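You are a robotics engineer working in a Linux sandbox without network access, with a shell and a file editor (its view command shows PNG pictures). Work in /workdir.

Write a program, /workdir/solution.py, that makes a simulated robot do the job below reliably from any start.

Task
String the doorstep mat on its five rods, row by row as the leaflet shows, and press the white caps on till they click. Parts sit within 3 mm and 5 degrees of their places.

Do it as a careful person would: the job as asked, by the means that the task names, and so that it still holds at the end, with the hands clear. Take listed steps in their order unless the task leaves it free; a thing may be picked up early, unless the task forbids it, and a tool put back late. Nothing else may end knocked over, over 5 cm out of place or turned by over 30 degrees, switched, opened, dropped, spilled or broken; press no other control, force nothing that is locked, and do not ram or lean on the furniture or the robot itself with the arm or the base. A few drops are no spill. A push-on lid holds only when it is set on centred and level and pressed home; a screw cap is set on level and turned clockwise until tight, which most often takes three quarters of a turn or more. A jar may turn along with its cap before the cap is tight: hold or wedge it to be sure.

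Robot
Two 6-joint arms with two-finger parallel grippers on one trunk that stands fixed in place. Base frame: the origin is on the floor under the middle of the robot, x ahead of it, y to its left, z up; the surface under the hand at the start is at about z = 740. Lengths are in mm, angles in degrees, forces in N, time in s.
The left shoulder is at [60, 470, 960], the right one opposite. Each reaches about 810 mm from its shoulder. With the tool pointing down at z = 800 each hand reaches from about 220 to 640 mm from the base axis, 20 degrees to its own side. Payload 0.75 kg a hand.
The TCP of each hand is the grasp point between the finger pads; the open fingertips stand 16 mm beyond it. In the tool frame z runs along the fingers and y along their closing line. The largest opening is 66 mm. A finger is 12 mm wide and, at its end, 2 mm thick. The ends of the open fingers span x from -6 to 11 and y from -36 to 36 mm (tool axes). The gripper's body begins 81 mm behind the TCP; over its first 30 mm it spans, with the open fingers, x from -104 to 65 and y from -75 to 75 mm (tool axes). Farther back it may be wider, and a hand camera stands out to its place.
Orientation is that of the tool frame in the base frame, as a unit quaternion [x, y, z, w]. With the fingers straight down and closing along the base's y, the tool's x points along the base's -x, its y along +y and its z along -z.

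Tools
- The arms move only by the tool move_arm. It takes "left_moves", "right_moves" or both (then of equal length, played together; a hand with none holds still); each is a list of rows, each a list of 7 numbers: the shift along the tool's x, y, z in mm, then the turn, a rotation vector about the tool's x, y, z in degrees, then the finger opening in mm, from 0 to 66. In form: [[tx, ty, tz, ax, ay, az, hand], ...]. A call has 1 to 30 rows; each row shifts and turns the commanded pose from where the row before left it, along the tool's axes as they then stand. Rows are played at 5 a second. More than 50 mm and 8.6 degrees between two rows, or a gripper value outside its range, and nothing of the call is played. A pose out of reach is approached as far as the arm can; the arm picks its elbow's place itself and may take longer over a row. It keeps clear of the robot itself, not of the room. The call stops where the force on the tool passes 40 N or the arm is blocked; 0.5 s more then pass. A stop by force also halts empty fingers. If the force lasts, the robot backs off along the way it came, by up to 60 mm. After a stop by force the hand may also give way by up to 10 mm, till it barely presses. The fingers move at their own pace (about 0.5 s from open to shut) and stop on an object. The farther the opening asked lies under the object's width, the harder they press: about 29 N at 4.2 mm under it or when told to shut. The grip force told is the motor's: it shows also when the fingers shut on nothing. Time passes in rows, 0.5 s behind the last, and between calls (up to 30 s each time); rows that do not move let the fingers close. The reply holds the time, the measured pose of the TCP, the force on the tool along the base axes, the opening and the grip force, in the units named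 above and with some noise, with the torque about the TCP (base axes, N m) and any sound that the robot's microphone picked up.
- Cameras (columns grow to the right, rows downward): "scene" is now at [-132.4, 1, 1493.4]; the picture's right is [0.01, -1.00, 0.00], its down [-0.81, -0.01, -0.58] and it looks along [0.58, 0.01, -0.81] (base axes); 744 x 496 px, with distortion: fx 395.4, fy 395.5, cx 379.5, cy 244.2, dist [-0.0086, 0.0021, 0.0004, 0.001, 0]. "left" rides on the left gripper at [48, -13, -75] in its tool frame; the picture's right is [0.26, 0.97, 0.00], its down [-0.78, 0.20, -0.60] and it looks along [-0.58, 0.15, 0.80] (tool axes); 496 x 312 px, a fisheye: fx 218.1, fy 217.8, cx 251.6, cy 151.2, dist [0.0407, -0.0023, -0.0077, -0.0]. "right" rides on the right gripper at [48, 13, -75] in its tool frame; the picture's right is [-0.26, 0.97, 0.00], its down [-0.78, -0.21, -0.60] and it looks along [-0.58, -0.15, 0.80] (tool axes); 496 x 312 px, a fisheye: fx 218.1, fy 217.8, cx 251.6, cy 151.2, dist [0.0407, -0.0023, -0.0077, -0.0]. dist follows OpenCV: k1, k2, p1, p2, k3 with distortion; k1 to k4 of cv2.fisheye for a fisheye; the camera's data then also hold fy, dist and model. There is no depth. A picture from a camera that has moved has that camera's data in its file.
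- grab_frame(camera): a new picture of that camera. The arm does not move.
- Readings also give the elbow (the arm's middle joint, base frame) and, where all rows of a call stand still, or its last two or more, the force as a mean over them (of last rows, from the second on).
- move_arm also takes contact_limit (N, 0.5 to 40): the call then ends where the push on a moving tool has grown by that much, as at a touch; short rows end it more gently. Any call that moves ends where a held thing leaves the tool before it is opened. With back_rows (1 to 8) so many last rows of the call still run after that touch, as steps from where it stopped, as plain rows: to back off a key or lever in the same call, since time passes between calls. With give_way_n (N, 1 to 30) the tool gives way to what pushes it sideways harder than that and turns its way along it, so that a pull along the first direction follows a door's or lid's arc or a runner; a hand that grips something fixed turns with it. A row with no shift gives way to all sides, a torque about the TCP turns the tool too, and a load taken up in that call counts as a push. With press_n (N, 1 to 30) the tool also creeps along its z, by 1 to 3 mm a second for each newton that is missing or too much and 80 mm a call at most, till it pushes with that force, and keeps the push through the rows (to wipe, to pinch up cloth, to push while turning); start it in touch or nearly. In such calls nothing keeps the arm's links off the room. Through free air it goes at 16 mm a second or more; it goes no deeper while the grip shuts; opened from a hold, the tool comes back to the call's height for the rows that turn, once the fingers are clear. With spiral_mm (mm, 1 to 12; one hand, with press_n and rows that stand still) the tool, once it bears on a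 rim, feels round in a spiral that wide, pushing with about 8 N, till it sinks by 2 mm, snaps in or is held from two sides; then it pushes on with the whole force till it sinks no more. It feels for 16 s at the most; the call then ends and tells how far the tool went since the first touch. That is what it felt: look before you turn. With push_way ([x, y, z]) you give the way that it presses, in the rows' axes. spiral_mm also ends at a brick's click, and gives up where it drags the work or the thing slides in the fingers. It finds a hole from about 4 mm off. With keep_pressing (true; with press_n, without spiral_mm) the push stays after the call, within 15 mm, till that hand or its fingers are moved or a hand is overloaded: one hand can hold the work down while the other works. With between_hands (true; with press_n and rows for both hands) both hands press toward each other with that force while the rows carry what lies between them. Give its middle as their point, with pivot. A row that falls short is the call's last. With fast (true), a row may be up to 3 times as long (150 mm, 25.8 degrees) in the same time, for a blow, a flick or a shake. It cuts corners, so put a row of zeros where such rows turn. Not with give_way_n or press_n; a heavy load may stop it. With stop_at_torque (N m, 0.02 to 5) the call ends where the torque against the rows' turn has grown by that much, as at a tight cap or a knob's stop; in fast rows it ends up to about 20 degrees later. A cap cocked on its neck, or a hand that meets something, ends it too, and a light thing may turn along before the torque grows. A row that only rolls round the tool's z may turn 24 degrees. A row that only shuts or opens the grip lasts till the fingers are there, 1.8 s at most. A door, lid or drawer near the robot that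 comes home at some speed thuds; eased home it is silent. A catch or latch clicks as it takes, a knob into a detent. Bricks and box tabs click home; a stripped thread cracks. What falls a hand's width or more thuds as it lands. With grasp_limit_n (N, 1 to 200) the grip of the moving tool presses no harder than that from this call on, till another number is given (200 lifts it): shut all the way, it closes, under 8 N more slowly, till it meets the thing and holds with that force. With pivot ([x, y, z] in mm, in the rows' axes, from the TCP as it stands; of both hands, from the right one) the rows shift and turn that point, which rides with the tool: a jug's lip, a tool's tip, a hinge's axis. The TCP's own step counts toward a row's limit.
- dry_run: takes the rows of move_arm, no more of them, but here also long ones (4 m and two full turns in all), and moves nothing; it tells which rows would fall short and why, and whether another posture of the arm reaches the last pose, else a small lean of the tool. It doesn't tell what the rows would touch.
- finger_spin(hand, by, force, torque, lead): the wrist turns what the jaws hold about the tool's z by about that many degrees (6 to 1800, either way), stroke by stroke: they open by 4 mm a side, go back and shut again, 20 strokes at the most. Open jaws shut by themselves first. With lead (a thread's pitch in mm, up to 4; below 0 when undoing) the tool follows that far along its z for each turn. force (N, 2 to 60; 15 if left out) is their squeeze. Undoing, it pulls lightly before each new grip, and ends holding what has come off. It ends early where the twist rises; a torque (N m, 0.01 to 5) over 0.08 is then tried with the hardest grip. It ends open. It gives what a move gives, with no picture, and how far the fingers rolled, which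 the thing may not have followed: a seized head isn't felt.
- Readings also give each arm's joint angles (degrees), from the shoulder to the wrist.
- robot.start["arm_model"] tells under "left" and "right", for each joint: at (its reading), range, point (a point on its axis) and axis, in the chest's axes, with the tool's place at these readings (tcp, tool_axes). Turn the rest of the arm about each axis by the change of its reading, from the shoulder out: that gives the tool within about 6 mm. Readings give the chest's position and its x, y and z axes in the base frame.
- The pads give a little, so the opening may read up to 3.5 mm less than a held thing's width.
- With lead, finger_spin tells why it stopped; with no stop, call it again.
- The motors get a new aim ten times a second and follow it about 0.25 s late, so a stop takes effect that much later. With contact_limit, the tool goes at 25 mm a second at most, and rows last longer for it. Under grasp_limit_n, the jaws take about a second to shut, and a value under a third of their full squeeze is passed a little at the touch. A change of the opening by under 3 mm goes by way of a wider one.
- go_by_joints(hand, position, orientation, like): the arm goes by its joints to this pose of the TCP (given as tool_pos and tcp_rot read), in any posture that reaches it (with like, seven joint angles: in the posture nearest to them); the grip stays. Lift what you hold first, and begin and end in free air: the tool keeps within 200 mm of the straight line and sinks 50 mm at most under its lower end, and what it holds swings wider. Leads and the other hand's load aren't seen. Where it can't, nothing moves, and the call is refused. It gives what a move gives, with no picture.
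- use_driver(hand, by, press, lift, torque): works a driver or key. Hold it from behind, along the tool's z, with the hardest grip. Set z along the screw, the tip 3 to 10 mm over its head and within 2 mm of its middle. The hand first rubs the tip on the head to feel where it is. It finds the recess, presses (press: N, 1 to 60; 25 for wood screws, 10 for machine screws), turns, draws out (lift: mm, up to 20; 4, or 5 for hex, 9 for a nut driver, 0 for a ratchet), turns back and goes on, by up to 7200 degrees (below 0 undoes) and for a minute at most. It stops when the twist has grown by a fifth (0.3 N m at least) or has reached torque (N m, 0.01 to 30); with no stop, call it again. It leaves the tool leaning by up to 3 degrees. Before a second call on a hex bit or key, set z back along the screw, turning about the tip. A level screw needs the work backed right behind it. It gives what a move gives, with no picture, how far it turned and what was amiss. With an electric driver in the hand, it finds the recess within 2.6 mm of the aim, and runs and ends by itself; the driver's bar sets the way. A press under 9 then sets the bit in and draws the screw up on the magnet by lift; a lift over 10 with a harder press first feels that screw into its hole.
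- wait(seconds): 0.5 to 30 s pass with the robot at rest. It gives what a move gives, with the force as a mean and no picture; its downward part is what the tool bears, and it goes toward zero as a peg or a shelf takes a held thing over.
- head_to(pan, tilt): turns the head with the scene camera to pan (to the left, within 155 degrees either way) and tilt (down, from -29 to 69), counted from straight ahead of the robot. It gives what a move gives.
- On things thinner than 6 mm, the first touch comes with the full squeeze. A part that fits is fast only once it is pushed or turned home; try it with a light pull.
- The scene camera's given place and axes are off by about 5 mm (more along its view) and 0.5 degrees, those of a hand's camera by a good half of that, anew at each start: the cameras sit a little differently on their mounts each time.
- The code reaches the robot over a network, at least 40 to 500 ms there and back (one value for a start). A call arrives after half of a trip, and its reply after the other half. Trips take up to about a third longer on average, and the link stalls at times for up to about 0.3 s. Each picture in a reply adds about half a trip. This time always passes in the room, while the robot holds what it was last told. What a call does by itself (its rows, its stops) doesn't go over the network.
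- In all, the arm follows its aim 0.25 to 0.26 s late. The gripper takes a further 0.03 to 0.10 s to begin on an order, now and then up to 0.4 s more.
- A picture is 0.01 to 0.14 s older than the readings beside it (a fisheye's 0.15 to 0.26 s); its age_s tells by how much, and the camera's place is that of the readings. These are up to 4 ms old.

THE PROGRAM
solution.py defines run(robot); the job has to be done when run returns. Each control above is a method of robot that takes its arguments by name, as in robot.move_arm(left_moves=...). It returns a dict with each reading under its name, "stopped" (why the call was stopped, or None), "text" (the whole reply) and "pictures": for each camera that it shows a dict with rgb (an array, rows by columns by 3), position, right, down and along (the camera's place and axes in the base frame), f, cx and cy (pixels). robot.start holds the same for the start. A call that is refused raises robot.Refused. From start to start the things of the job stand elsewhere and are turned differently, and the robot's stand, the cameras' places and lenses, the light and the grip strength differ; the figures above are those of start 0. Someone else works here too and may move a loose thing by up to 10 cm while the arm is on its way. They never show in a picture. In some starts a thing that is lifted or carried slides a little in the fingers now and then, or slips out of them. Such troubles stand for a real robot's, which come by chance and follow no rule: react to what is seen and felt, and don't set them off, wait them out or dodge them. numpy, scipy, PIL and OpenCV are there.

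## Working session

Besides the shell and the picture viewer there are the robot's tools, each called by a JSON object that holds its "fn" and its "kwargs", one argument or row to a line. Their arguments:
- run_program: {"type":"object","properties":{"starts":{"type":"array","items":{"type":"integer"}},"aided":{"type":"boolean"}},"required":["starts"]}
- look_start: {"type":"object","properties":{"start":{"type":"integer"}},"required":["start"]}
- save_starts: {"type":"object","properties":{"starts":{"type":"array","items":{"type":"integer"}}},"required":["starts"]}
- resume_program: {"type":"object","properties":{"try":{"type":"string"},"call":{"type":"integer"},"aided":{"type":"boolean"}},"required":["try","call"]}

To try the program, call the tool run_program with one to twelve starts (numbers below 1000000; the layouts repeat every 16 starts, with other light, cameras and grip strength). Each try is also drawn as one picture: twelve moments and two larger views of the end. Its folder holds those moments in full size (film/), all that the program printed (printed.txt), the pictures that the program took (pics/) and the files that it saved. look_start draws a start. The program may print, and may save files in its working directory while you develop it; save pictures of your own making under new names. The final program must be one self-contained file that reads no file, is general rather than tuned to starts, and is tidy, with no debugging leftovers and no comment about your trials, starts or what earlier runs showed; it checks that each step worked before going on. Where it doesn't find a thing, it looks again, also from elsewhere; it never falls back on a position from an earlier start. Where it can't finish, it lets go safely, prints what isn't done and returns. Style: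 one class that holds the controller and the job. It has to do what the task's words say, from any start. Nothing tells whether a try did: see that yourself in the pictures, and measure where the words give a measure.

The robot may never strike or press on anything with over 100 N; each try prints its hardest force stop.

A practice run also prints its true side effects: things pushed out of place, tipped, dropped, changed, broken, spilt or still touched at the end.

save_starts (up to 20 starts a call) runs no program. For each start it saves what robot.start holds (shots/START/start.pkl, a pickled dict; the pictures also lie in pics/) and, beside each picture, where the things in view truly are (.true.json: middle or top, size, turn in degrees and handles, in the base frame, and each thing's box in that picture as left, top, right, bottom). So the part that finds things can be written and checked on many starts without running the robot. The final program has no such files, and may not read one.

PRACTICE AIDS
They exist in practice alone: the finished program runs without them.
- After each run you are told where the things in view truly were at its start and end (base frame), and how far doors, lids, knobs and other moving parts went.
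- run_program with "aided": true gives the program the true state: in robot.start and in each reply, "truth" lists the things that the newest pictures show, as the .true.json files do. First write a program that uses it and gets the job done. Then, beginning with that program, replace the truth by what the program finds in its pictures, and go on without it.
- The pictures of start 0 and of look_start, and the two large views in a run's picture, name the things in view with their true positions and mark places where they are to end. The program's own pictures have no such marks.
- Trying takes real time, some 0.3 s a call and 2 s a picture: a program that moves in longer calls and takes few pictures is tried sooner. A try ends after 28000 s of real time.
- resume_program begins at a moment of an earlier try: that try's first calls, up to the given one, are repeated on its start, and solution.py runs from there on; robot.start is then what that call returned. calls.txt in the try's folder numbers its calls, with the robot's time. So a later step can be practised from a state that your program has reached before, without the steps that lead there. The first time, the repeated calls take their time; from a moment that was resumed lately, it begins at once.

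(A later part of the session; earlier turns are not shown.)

View /workdir/view/m0.png

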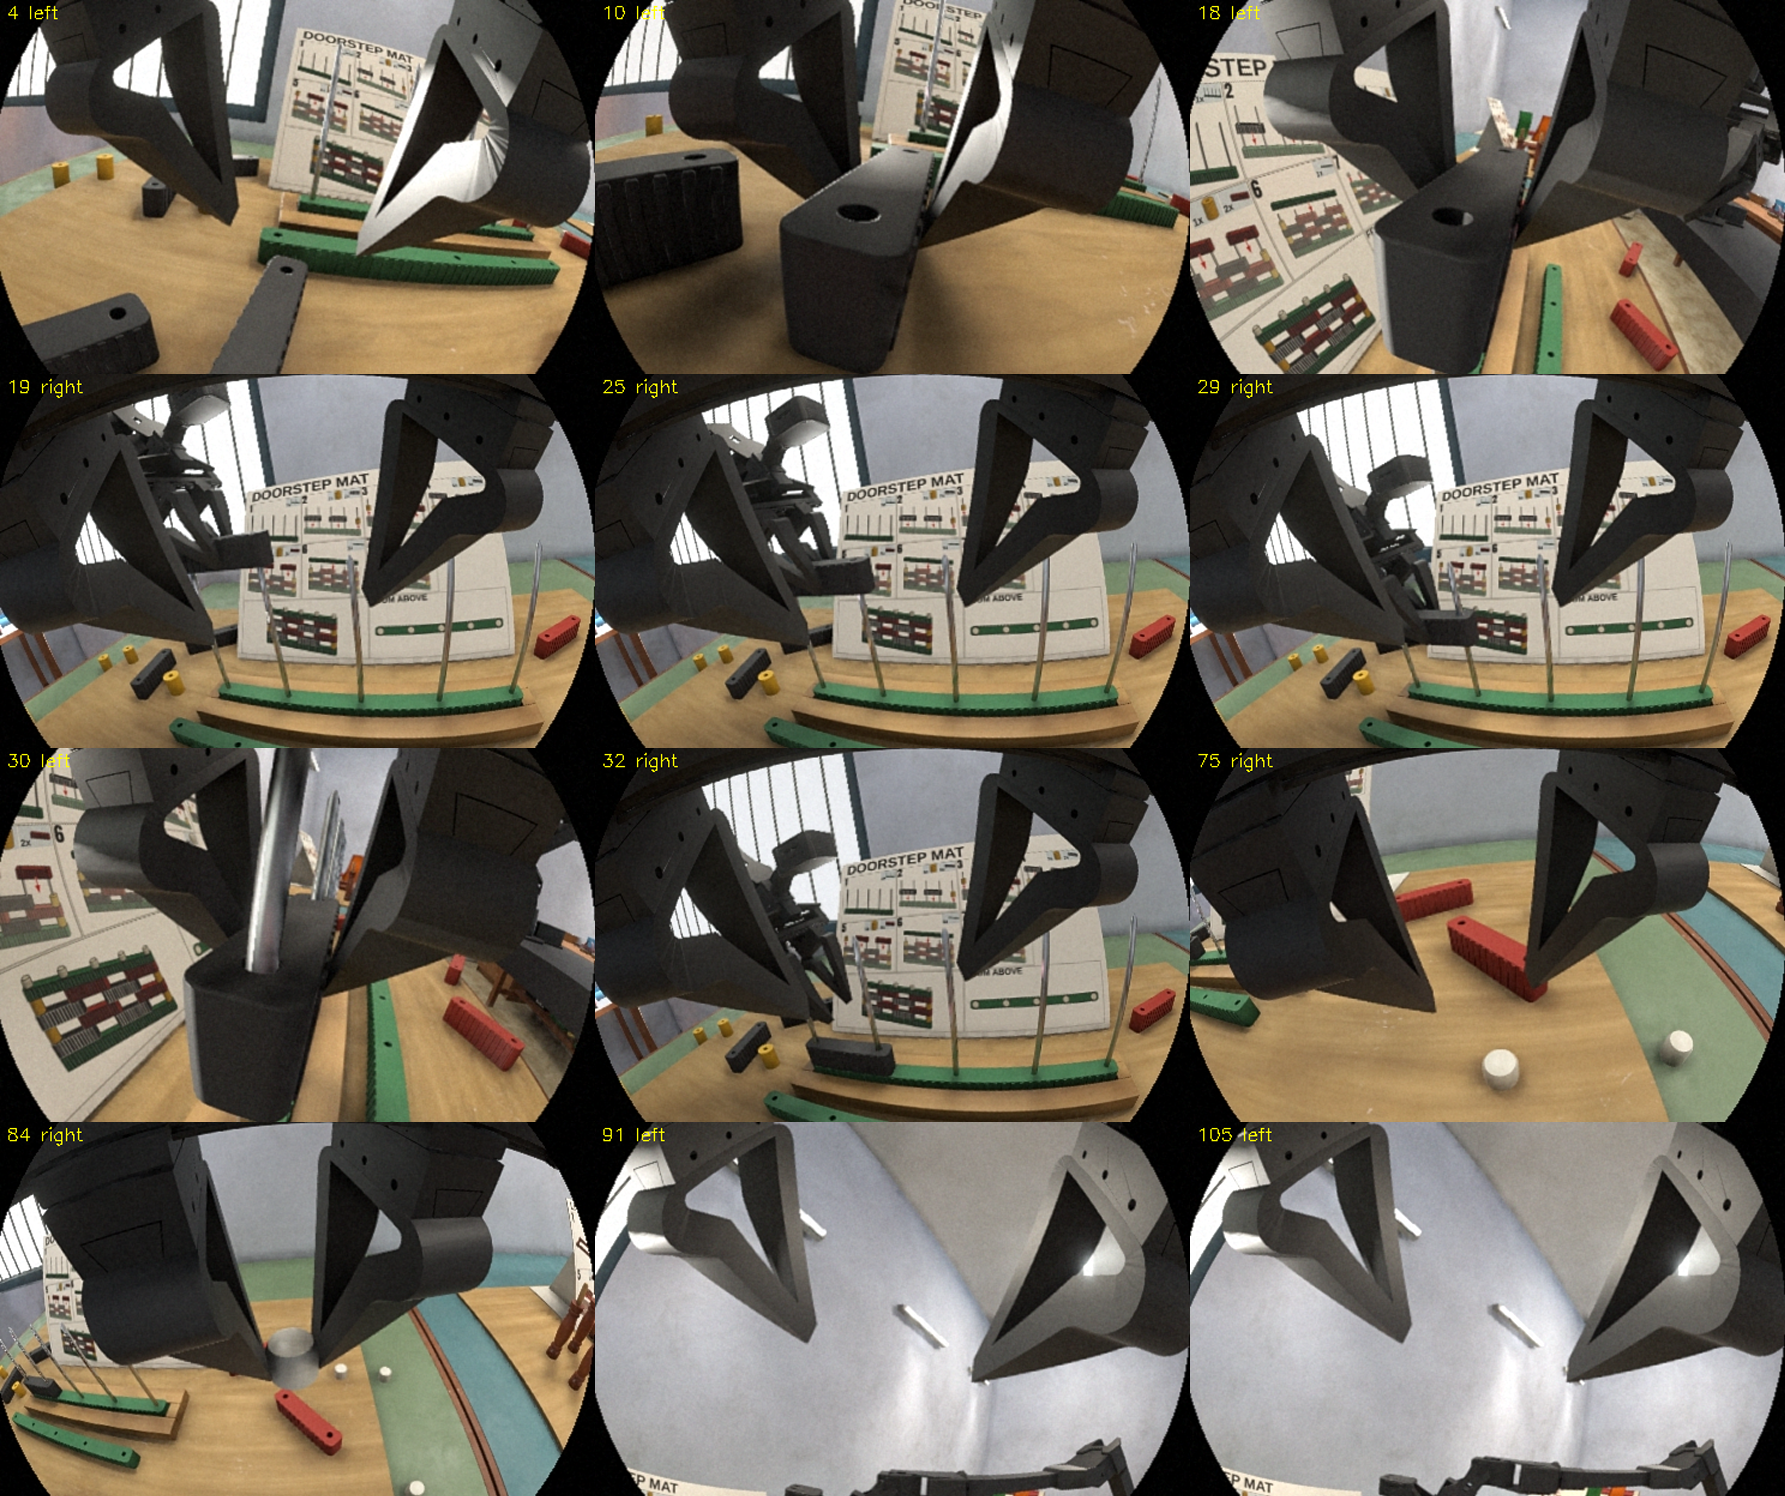

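View /workdir/view/m1.png

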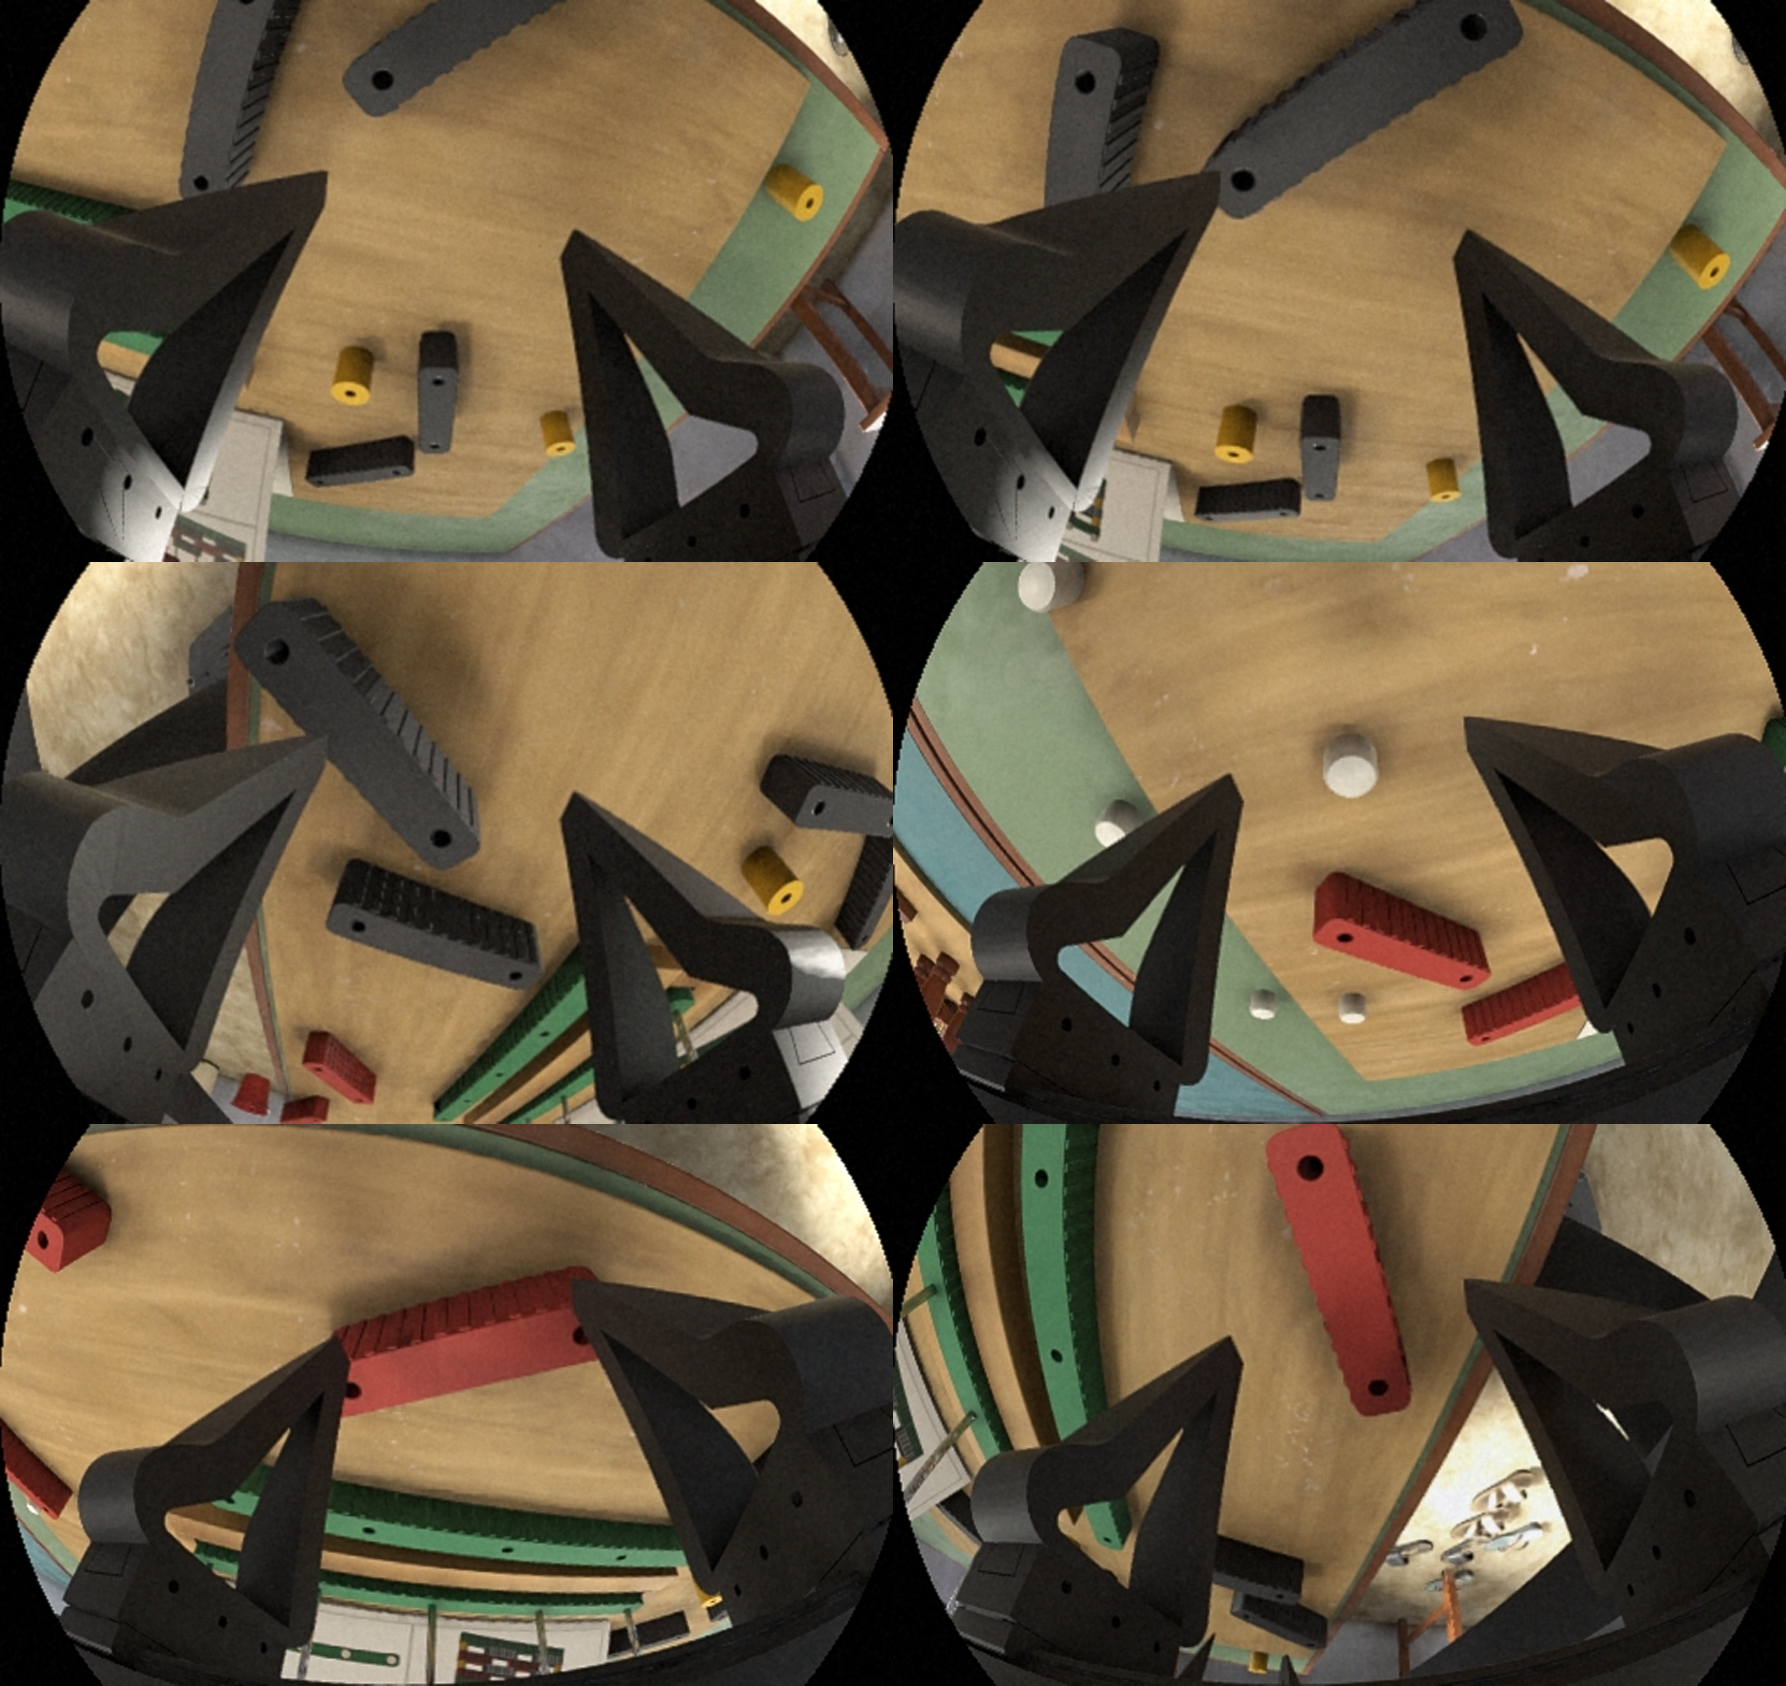

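```bash
cd /workdir; ls -la . dev runs shots view | head -150; wc -l dev/*.py
```

```text
.:
total 44
drwxr-xr-x  8 agent agent 4096 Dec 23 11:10 .
drwxr-xr-x 22 root  root  4096 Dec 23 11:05 ..
drwxr-xr-x  2 agent agent 4096 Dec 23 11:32 dev
drwxr-xr-x  2 agent agent 4096 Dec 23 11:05 pics
drwxr-xr-x  9 agent agent 4096 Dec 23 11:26 runs
drwxr-xr-x 18 agent agent 4096 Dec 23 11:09 shots
-rw-r--r--  1 agent agent 9619 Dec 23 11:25 solution.py
drwxr-xr-x  3 agent agent 4096 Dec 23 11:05 start0
drwxr-xr-x  2 agent agent 4096 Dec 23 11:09 view

dev:
total 193724
drwxr-xr-x 2 agent agent     4096 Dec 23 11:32 .
drwxr-xr-x 8 agent agent     4096 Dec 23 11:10 ..
-rw-r--r-- 1 agent agent     2313 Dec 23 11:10 base0.py
-rw-r--r-- 1 agent agent     2695 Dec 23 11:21 cal0.py
-rw-r--r-- 1 agent agent 40499284 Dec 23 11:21 cal_004_start0.pkl
-rw-r--r-- 1 agent agent 39567926 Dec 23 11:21 cal_004_start2.pkl
-rw-r--r-- 1 agent agent     1558 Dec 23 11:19 cam.py
-rw-r--r-- 1 agent agent     1149 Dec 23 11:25 exp1.py
-rw-r--r-- 1 agent agent     3151 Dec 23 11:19 fitmodel.py
-rw-r--r-- 1 agent agent     1193 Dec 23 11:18 fric.py
-rw-r--r-- 1 agent agent     2197 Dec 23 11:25 geo.py
-rw-r--r-- 1 agent agent      802 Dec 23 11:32 geo2.py
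-rw-r--r-- 1 agent agent     4899 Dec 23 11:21 kin.py
-rw-r--r-- 1 agent agent     1369 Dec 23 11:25 known0.py
-rw-r--r-- 1 agent agent      605 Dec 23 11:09 mont.py
-rw-r--r-- 1 agent agent      869 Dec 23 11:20 ortho.py
-rw-r--r-- 1 agent agent      440 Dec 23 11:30 show.py
-rw-r--r-- 1 agent agent 40491420 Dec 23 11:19 tp_004_start0.pkl
-rw-r--r-- 1 agent agent 38163972 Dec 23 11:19 tp_004_start16.pkl
-rw-r--r-- 1 agent agent 39560250 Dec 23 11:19 tp_004_start2.pkl
-rw-r--r-- 1 agent agent     3814 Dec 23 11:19 truepose.py

runs:
total 36
drwxr-xr-x 9 agent agent 4096 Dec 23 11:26 .
drwxr-xr-x 8 agent agent 4096 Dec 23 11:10 ..
drwxr-xr-x 3 agent agent 4096 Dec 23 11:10 002_start10
drwxr-xr-x 4 agent agent 4096 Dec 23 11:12 003_start0
drwxr-xr-x 4 agent agent 4096 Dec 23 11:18 004_start0
drwxr-xr-x 4 agent agent 4096 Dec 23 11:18 004_start16
drwxr-xr-x 4 agent agent 4096 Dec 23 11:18 004_start2
drwxr-xr-x 4 agent agent 4096 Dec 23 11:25 005_start0
drwxr-xr-x 4 agent agent 4096 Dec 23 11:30 006_start0

shots:
total 72
drwxr-xr-x 18 agent agent 4096 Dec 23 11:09 .
drwxr-xr-x  8 agent agent 4096 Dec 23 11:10 ..
drwxr-xr-x  3 agent agent 4096 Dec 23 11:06 0
drwxr-xr-x  3 agent agent 4096 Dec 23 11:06 1
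drwxr-xr-x  3 agent agent 4096 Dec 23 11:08 10
drwxr-xr-x  3 agent agent 4096 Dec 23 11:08 11
drwxr-xr-x  3 agent agent 4096 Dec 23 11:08 12
drwxr-xr-x  3 agent agent 4096 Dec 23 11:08 13
drwxr-xr-x  3 agent agent 4096 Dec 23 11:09 14
drwxr-xr-x  3 agent agent 4096 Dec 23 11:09 15
drwxr-xr-x  3 agent agent 4096 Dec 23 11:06 2
drwxr-xr-x  3 agent agent 4096 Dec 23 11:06 3
drwxr-xr-x  3 agent agent 4096 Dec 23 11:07 4
drwxr-xr-x  3 agent agent 4096 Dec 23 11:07 5
drwxr-xr-x  3 agent agent 4096 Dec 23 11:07 6
drwxr-xr-x  3 agent agent 4096 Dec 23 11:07 7
drwxr-xr-x  3 agent agent 4096 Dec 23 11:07 8
drwxr-xr-x  3 agent agent 4096 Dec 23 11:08 9

view:
total 9728
drwxr-xr-x 2 agent agent    4096 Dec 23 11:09 .
drwxr-xr-x 8 agent agent    4096 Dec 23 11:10 ..
-rw-r--r-- 1 agent agent 4241478 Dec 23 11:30 m0.png
-rw-r--r-- 1 agent agent 3910328 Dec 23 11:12 m1.png
-rw-r--r-- 1 agent agent 1794387 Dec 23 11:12 m2.png
   50 dev/base0.py
   48 dev/cal0.py
   28 dev/cam.py
   20 dev/exp1.py
   53 dev/fitmodel.py
   23 dev/fric.py
   36 dev/geo.py
   11 dev/geo2.py
   89 dev/kin.py
   22 dev/known0.py
   14 dev/mont.py
   15 dev/ortho.py
    8 dev/show.py
   73 dev/truepose.py
  490 total
```

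```bash
cd /workdir; cat dev/kin.py dev/cam.py dev/known0.py dev/exp1.py
```

```text
import time, pickle
import numpy as np
from scipy.spatial.transform import Rotation as Rot

DOWN = np.diag([-1.0, 1.0, -1.0])
def Rz(a):
    c, s = np.cos(np.radians(a)), np.sin(np.radians(a)); return np.array([[c, -s, 0], [s, c, 0], [0, 0, 1.]])
def Ry(a):
    c, s = np.cos(np.radians(a)), np.sin(np.radians(a)); return np.array([[c, 0, s], [0, 1., 0], [-s, 0, c]])
def Rx(a):
    c, s = np.cos(np.radians(a)), np.sin(np.radians(a)); return np.array([[1., 0, 0], [0, c, -s], [0, s, c]])
SH = {'left': np.array([60, 470, 960.]), 'right': np.array([60, -470, 960.])}
SG = {'left': np.array([-1, 1, 1, -1, 1, -1.]), 'right': np.ones(6)}
L1 = np.hypot(300, 59.55); A1 = np.degrees(np.arctan2(59.55, 300)); L2 = 300.; L3 = 199.8
def qread(r, h): return np.array(r[h + '_joint angles'])[[0, 1, 3, 4, 5, 6]] * SG[h]
def fk(h, q, full=False):
    R1 = Rz(q[0]); R2 = R1 @ Ry(q[1]); e = SH[h] + R2 @ [59.55, 0, 300]
    R3 = R2 @ Ry(q[2]); w = e + R3[:, 2] * L2
    R4 = R3 @ Rz(q[3]); R5 = R4 @ Ry(q[4]); R6 = R5 @ Rz(q[5]); p = w + R6[:, 2] * L3
    if full:
        ax = np.array([R1[:, 2], R2[:, 1], R3[:, 1], R4[:, 2], R5[:, 1], R6[:, 2]]); pt = np.array([SH[h], SH[h], e, w, w, w])
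        return p, R6, ax, pt
    return p, R6
def jac(h, q):
    p, R, ax, pt = fk(h, q, True)
    return np.vstack([np.cross(ax, p - pt).T, ax.T])
def ik(h, p, R, near=None, lim=604):
    w = np.array(p, float) - R[:, 2] * L3 - SH[h]
    d = np.linalg.norm(w)
    if d > lim: return None
    q1 = np.degrees(np.arctan2(w[1], w[0])); el = np.degrees(np.arctan2(np.hypot(w[0], w[1]), w[2]))
    a = np.degrees(np.arccos((L1 ** 2 + d * d - L2 ** 2) / (2 * L1 * d))); b = np.degrees(np.arccos((d * d - L1 ** 2 - L2 ** 2) / (2 * L1 * L2)))
    q2 = el - a - A1; q3 = b + A1
    M = (Rz(q1) @ Ry(q2 + q3)).T @ R
    q5 = np.degrees(np.arccos(np.clip(M[2, 2], -1, 1))); q4 = np.degrees(np.arctan2(M[1, 2], M[0, 2])); q6 = np.degrees(np.arctan2(M[2, 1], -M[2, 0]))
    return np.array([q1, q2, q3, q4, q5, q6])
def pose_of(r, h): return np.array(r[h + '_tool_pos']), Rot.from_quat(r[h + '_tcp_rot']).as_matrix()

LOG = []
def say(*a): LOG.append(' '.join(str(v) for v in a))
class X:
    def __init__(s, robot):
        s.r = robot; s.last = robot.start
        s.cmd = {h: pose_of(s.last, h) for h in ('left', 'right')}
        s.log = [('start', {}, robot.start, dict(s.cmd))]
        s.grip = {h: 66.0 for h in s.cmd}
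    def pose(s, h): return pose_of(s.last, h)
    def call(s, name, **k):
        r = getattr(s.r, name)(**k)
        if 'left_tool_pos' in r: s.last = r
        s.log.append((name, k, dict(r), dict(s.cmd)))
        return r
    def row(s, h, p, R):
        p0, R0 = s.cmd[h]; s.cmd[h] = (np.array(p, float), R)
        return [float(v) for v in (*(R0.T @ (p - p0)), *Rot.from_matrix(R0.T @ R).as_rotvec(degrees=True), s.grip[h])]
    def rows(s, h, p, R, step=40, astep=8):
        p0, R0 = s.cmd[h]; p = np.array(p, float)
        rv = Rot.from_matrix(R0.T @ R).as_rotvec(degrees=True)
        n = int(max(1, np.ceil(np.linalg.norm(p - p0) / step), np.ceil(np.linalg.norm(rv) / astep)))
        return [s.row(h, p0 + (p - p0) * i / n, R0 @ Rot.from_rotvec(rv * i / n, degrees=True).as_matrix()) for i in range(1, n + 1)]
    def jrows(s, h, q, step=45, astep=8):
        q0 = ik(h, *s.cmd[h], lim=605.9); n = 1
        while True:
            P = [fk(h, q0 + (q - q0) * i / n) for i in range(n + 1)]
            if all(np.linalg.norm(a[0] - b[0]) < step and Rot.from_matrix(a[1].T @ b[1]).magnitude() < np.radians(astep) for a, b in zip(P, P[1:])): break
            n += 1
        return [s.row(h, *a) for a in P[1:]]
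    def play(s, h, rows, hold=0, quiet=False, **k):
        rows = rows + [[0, 0, 0, 0, 0, 0, s.grip[h]]] * hold
        for i in range(0, len(rows), 30):
            r = s.call('move_arm', **{h + '_moves': rows[i:i + 30]}, **k)
        if not quiet: s.show(h)
        return r
    def go(s, h, p, R=None, g=None, step=40, astep=8, **k):
        if R is None: R = s.cmd[h][1]
        if g is not None: s.grip[h] = g
        return s.play(h, s.rows(h, p, R, step, astep), **k)
    def goq(s, h, q, g=None, **k):
        if g is not None: s.grip[h] = g
        return s.play(h, s.jrows(h, np.array(q, float)), **k)
    def show(s, h):
        r = s.last
        pm, Rm = s.pose(h); p, R = s.cmd[h]
        extra = [l for l in r['text'].split('\n') if not l.startswith(('t:', 'left_', 'right_', 'chest', 'head', 'left joints', 'right joints'))]
        say(len(s.log) - 1, h, 't', r['t'], 'cmd', np.round(p, 1), 'err', np.round(pm - p, 1), np.round(Rot.from_matrix(Rm @ R.T).as_rotvec(degrees=True), 1), 'F', r[h + '_wrist_force'], 'w', r[h + '_grip_width'], r[h + '_grasp_force'], r['stopped'], extra)
    def pic(s, c):
        return s.call('grab_frame', camera=c)
    def save(s):
        pickle.dump(s.log, open('log.pkl', 'wb')); open('log.txt', 'w').write('\n'.join(LOG) + '\n')
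import numpy as np, cv2
from scipy.spatial.transform import Rotation as Rot
class Cam:
    def __init__(s, pic):
        s.rgb=pic['rgb']; s.p=np.array(pic['position'],float)
        s.R=Rot.from_matrix(np.array([pic['right'],pic['down'],pic['along']]).T).as_matrix()
        s.f=np.array([pic['f'],pic.get('fy',pic['f'])]); s.c=np.array([pic['cx'],pic['cy']]); s.k=np.array(pic['dist']); s.fish=pic['model']=='fisheye'
    def pc(s,X):
        k=s.k
        if s.fish:
            r=np.hypot(X[...,0],X[...,1])+1e-9; t=np.arctan2(r,X[...,2]); t2=np.minimum(t*t,2.5)
            return X[...,:2]*(t*(1+t2*(k[0]+t2*(k[1]+t2*(k[2]+t2*k[3]))))/r)[...,None]*s.f+s.c
        x=X[...,0]/X[...,2]; y=X[...,1]/X[...,2]; r2=x*x+y*y; g=1+r2*(k[0]+r2*(k[1]+r2*k[4]))
        return np.stack([x*g+2*k[2]*x*y+k[3]*(r2+2*x*x),y*g+k[2]*(r2+2*y*y)+2*k[3]*x*y],-1)*s.f+s.c
    def proj(s,X): return s.pc((np.asarray(X,float)-s.p)@s.R)
    def rayc(s,uv):
        d=(np.asarray(uv,float)-s.c)/s.f; k=s.k
        if s.fish:
            td=np.linalg.norm(d,axis=-1)+1e-9; t=td.copy()
            for _ in range(8):
                t2=t*t; t=td/(1+t2*(k[0]+t2*(k[1]+t2*(k[2]+t2*k[3]))))
            return np.concatenate([d*(np.sin(t)/td)[...,None],np.cos(t)[...,None]],-1)
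        v=np.concatenate([d,np.ones(d.shape[:-1]+(1,))],-1)
        for _ in range(8): v[...,:2]+=d-(s.pc(v)-s.c)/s.f
        return v/np.linalg.norm(v,axis=-1,keepdims=True)
    def ray(s,uv): return s.rayc(uv)@s.R.T
    def hit(s,uv,z):
        d=s.ray(uv); return s.p+d*((z-s.p[2])/d[...,2])[...,None]
CAL = {'left': np.array([-0.493, 0.2623, 0.1606, 1.7134, 1.5744, -2.3, 2.5384, 1.0534, 0.5768, -0.0155, -0.2093, -0.0273, 4.6016, -1.6071, 0.2862, 0.077, -0.3428, 0.0037, -0.0331, -0.1187, 0.0295]), 'right': np.array([0.3654, 0.6968, -0.2003, -1.0746, -1.3558, 1.7309, 0.8264, -0.849, -6.9616, -0.1794, -0.1929, 0.0192, -5.5235, 0.7554, -0.5983, 0.1491, -0.6177, 0.0005, -0.0344, 0.0736, -0.0221])}
def grav(h,q):
    p,R,ax,pt=fk(h,q,True)
    ms=[(0.9,0.5*(pt[1]+pt[2]),1),(0.8,0.5*(pt[2]+pt[3]),2),(0.8,pt[3]+R[:,2]*90-R[:,0]*10,5)]
    t=np.zeros(6)
    for m,c,upto in ms:
        for j in range(upto+1): t[j]+=ax[j]@np.cross((c-pt[j])/1000,[0,0,-9.81*m])
    return t
def tfk(h,q):
    x=CAL[h]; g=grav(h,q)
    p,R=fk(h,q+x[:6]+np.r_[0,x[17:21]*g[1:5],0])
    B=Rot.from_rotvec([x[15],x[16],0],degrees=True).as_matrix()
    return SH[h]+x[12:15]+B@(p-SH[h]),B@R
def tik(h,p,R):
    x=CAL[h]; B=Rot.from_rotvec([x[15],x[16],0],degrees=True).as_matrix()
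    q=ik(h,SH[h]+B.T@(np.array(p,float)-SH[h]-x[12:15]),B.T@R)
    return q-x[:6]-np.r_[0,x[17:21]*grav(h,q)[1:5],0]
def qmeas(r,h):
    q=qread(r,h); tool=pose_of(r,h)
    p,R=fk(h,q); J=jac(h,q)*np.pi/180; W=np.r_[[1/0.1]*3,[1/0.001]*3]
    e=np.r_[tool[0]-p,Rot.from_matrix(tool[1]@R.T).as_rotvec()]
    return q+np.linalg.lstsq(np.vstack([J*W[:,None],np.eye(6)/0.04]),np.r_[e*W,np.zeros(6)],rcond=None)[0]

class Y(X):
    def true(s, h): return tfk(h, qmeas(s.last, h))
    def qc(s, h): return ik(h, *s.cmd[h], lim=605.8)
    def line(s, h, p, R, step=20, bias=0, **k):
        p0, R0 = tfk(h, s.qc(h) - bias); p = np.array(p, float); n = int(np.ceil(np.linalg.norm(p - p0) / step)) or 1
        rv = Rot.from_matrix(R0.T @ R).as_rotvec(); rows = []
        for i in range(1, n + 1):
            rows += s.jrows(h, tik(h, p0 + (p - p0) * i / n, R0 @ Rot.from_rotvec(rv * i / n).as_matrix()) + bias)
        r = s.play(h, rows, **k); s.tell(h, p, R); return r
    def tell(s, h, p, R):
        pt, Rt = s.true(h); say('    true', np.round(pt, 1), 'e', np.round(pt - p, 1), np.round(Rot.from_matrix(Rt @ R.T).as_rotvec(degrees=True), 1), 'dq', np.round(qmeas(s.last, h) - s.qc(h), 2))
    def down(s, h, p, R, zs, **k):
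        for z in zs:
            b = s.qc(h) - qmeas(s.last, h); b[1] = max(b[1], 0.5)
            r = s.line(h, np.array(p) + [0, 0, z], R, bias=b, **k)
            if r['stopped']: s.cmd[h] = s.pose(h); return r
    def grasp(s, h, g):
        s.grip[h] = g; s.play(h, [], hold=2)
def G(yaw, tilt): return Rz(yaw) @ Ry(-tilt) @ DOWN
```

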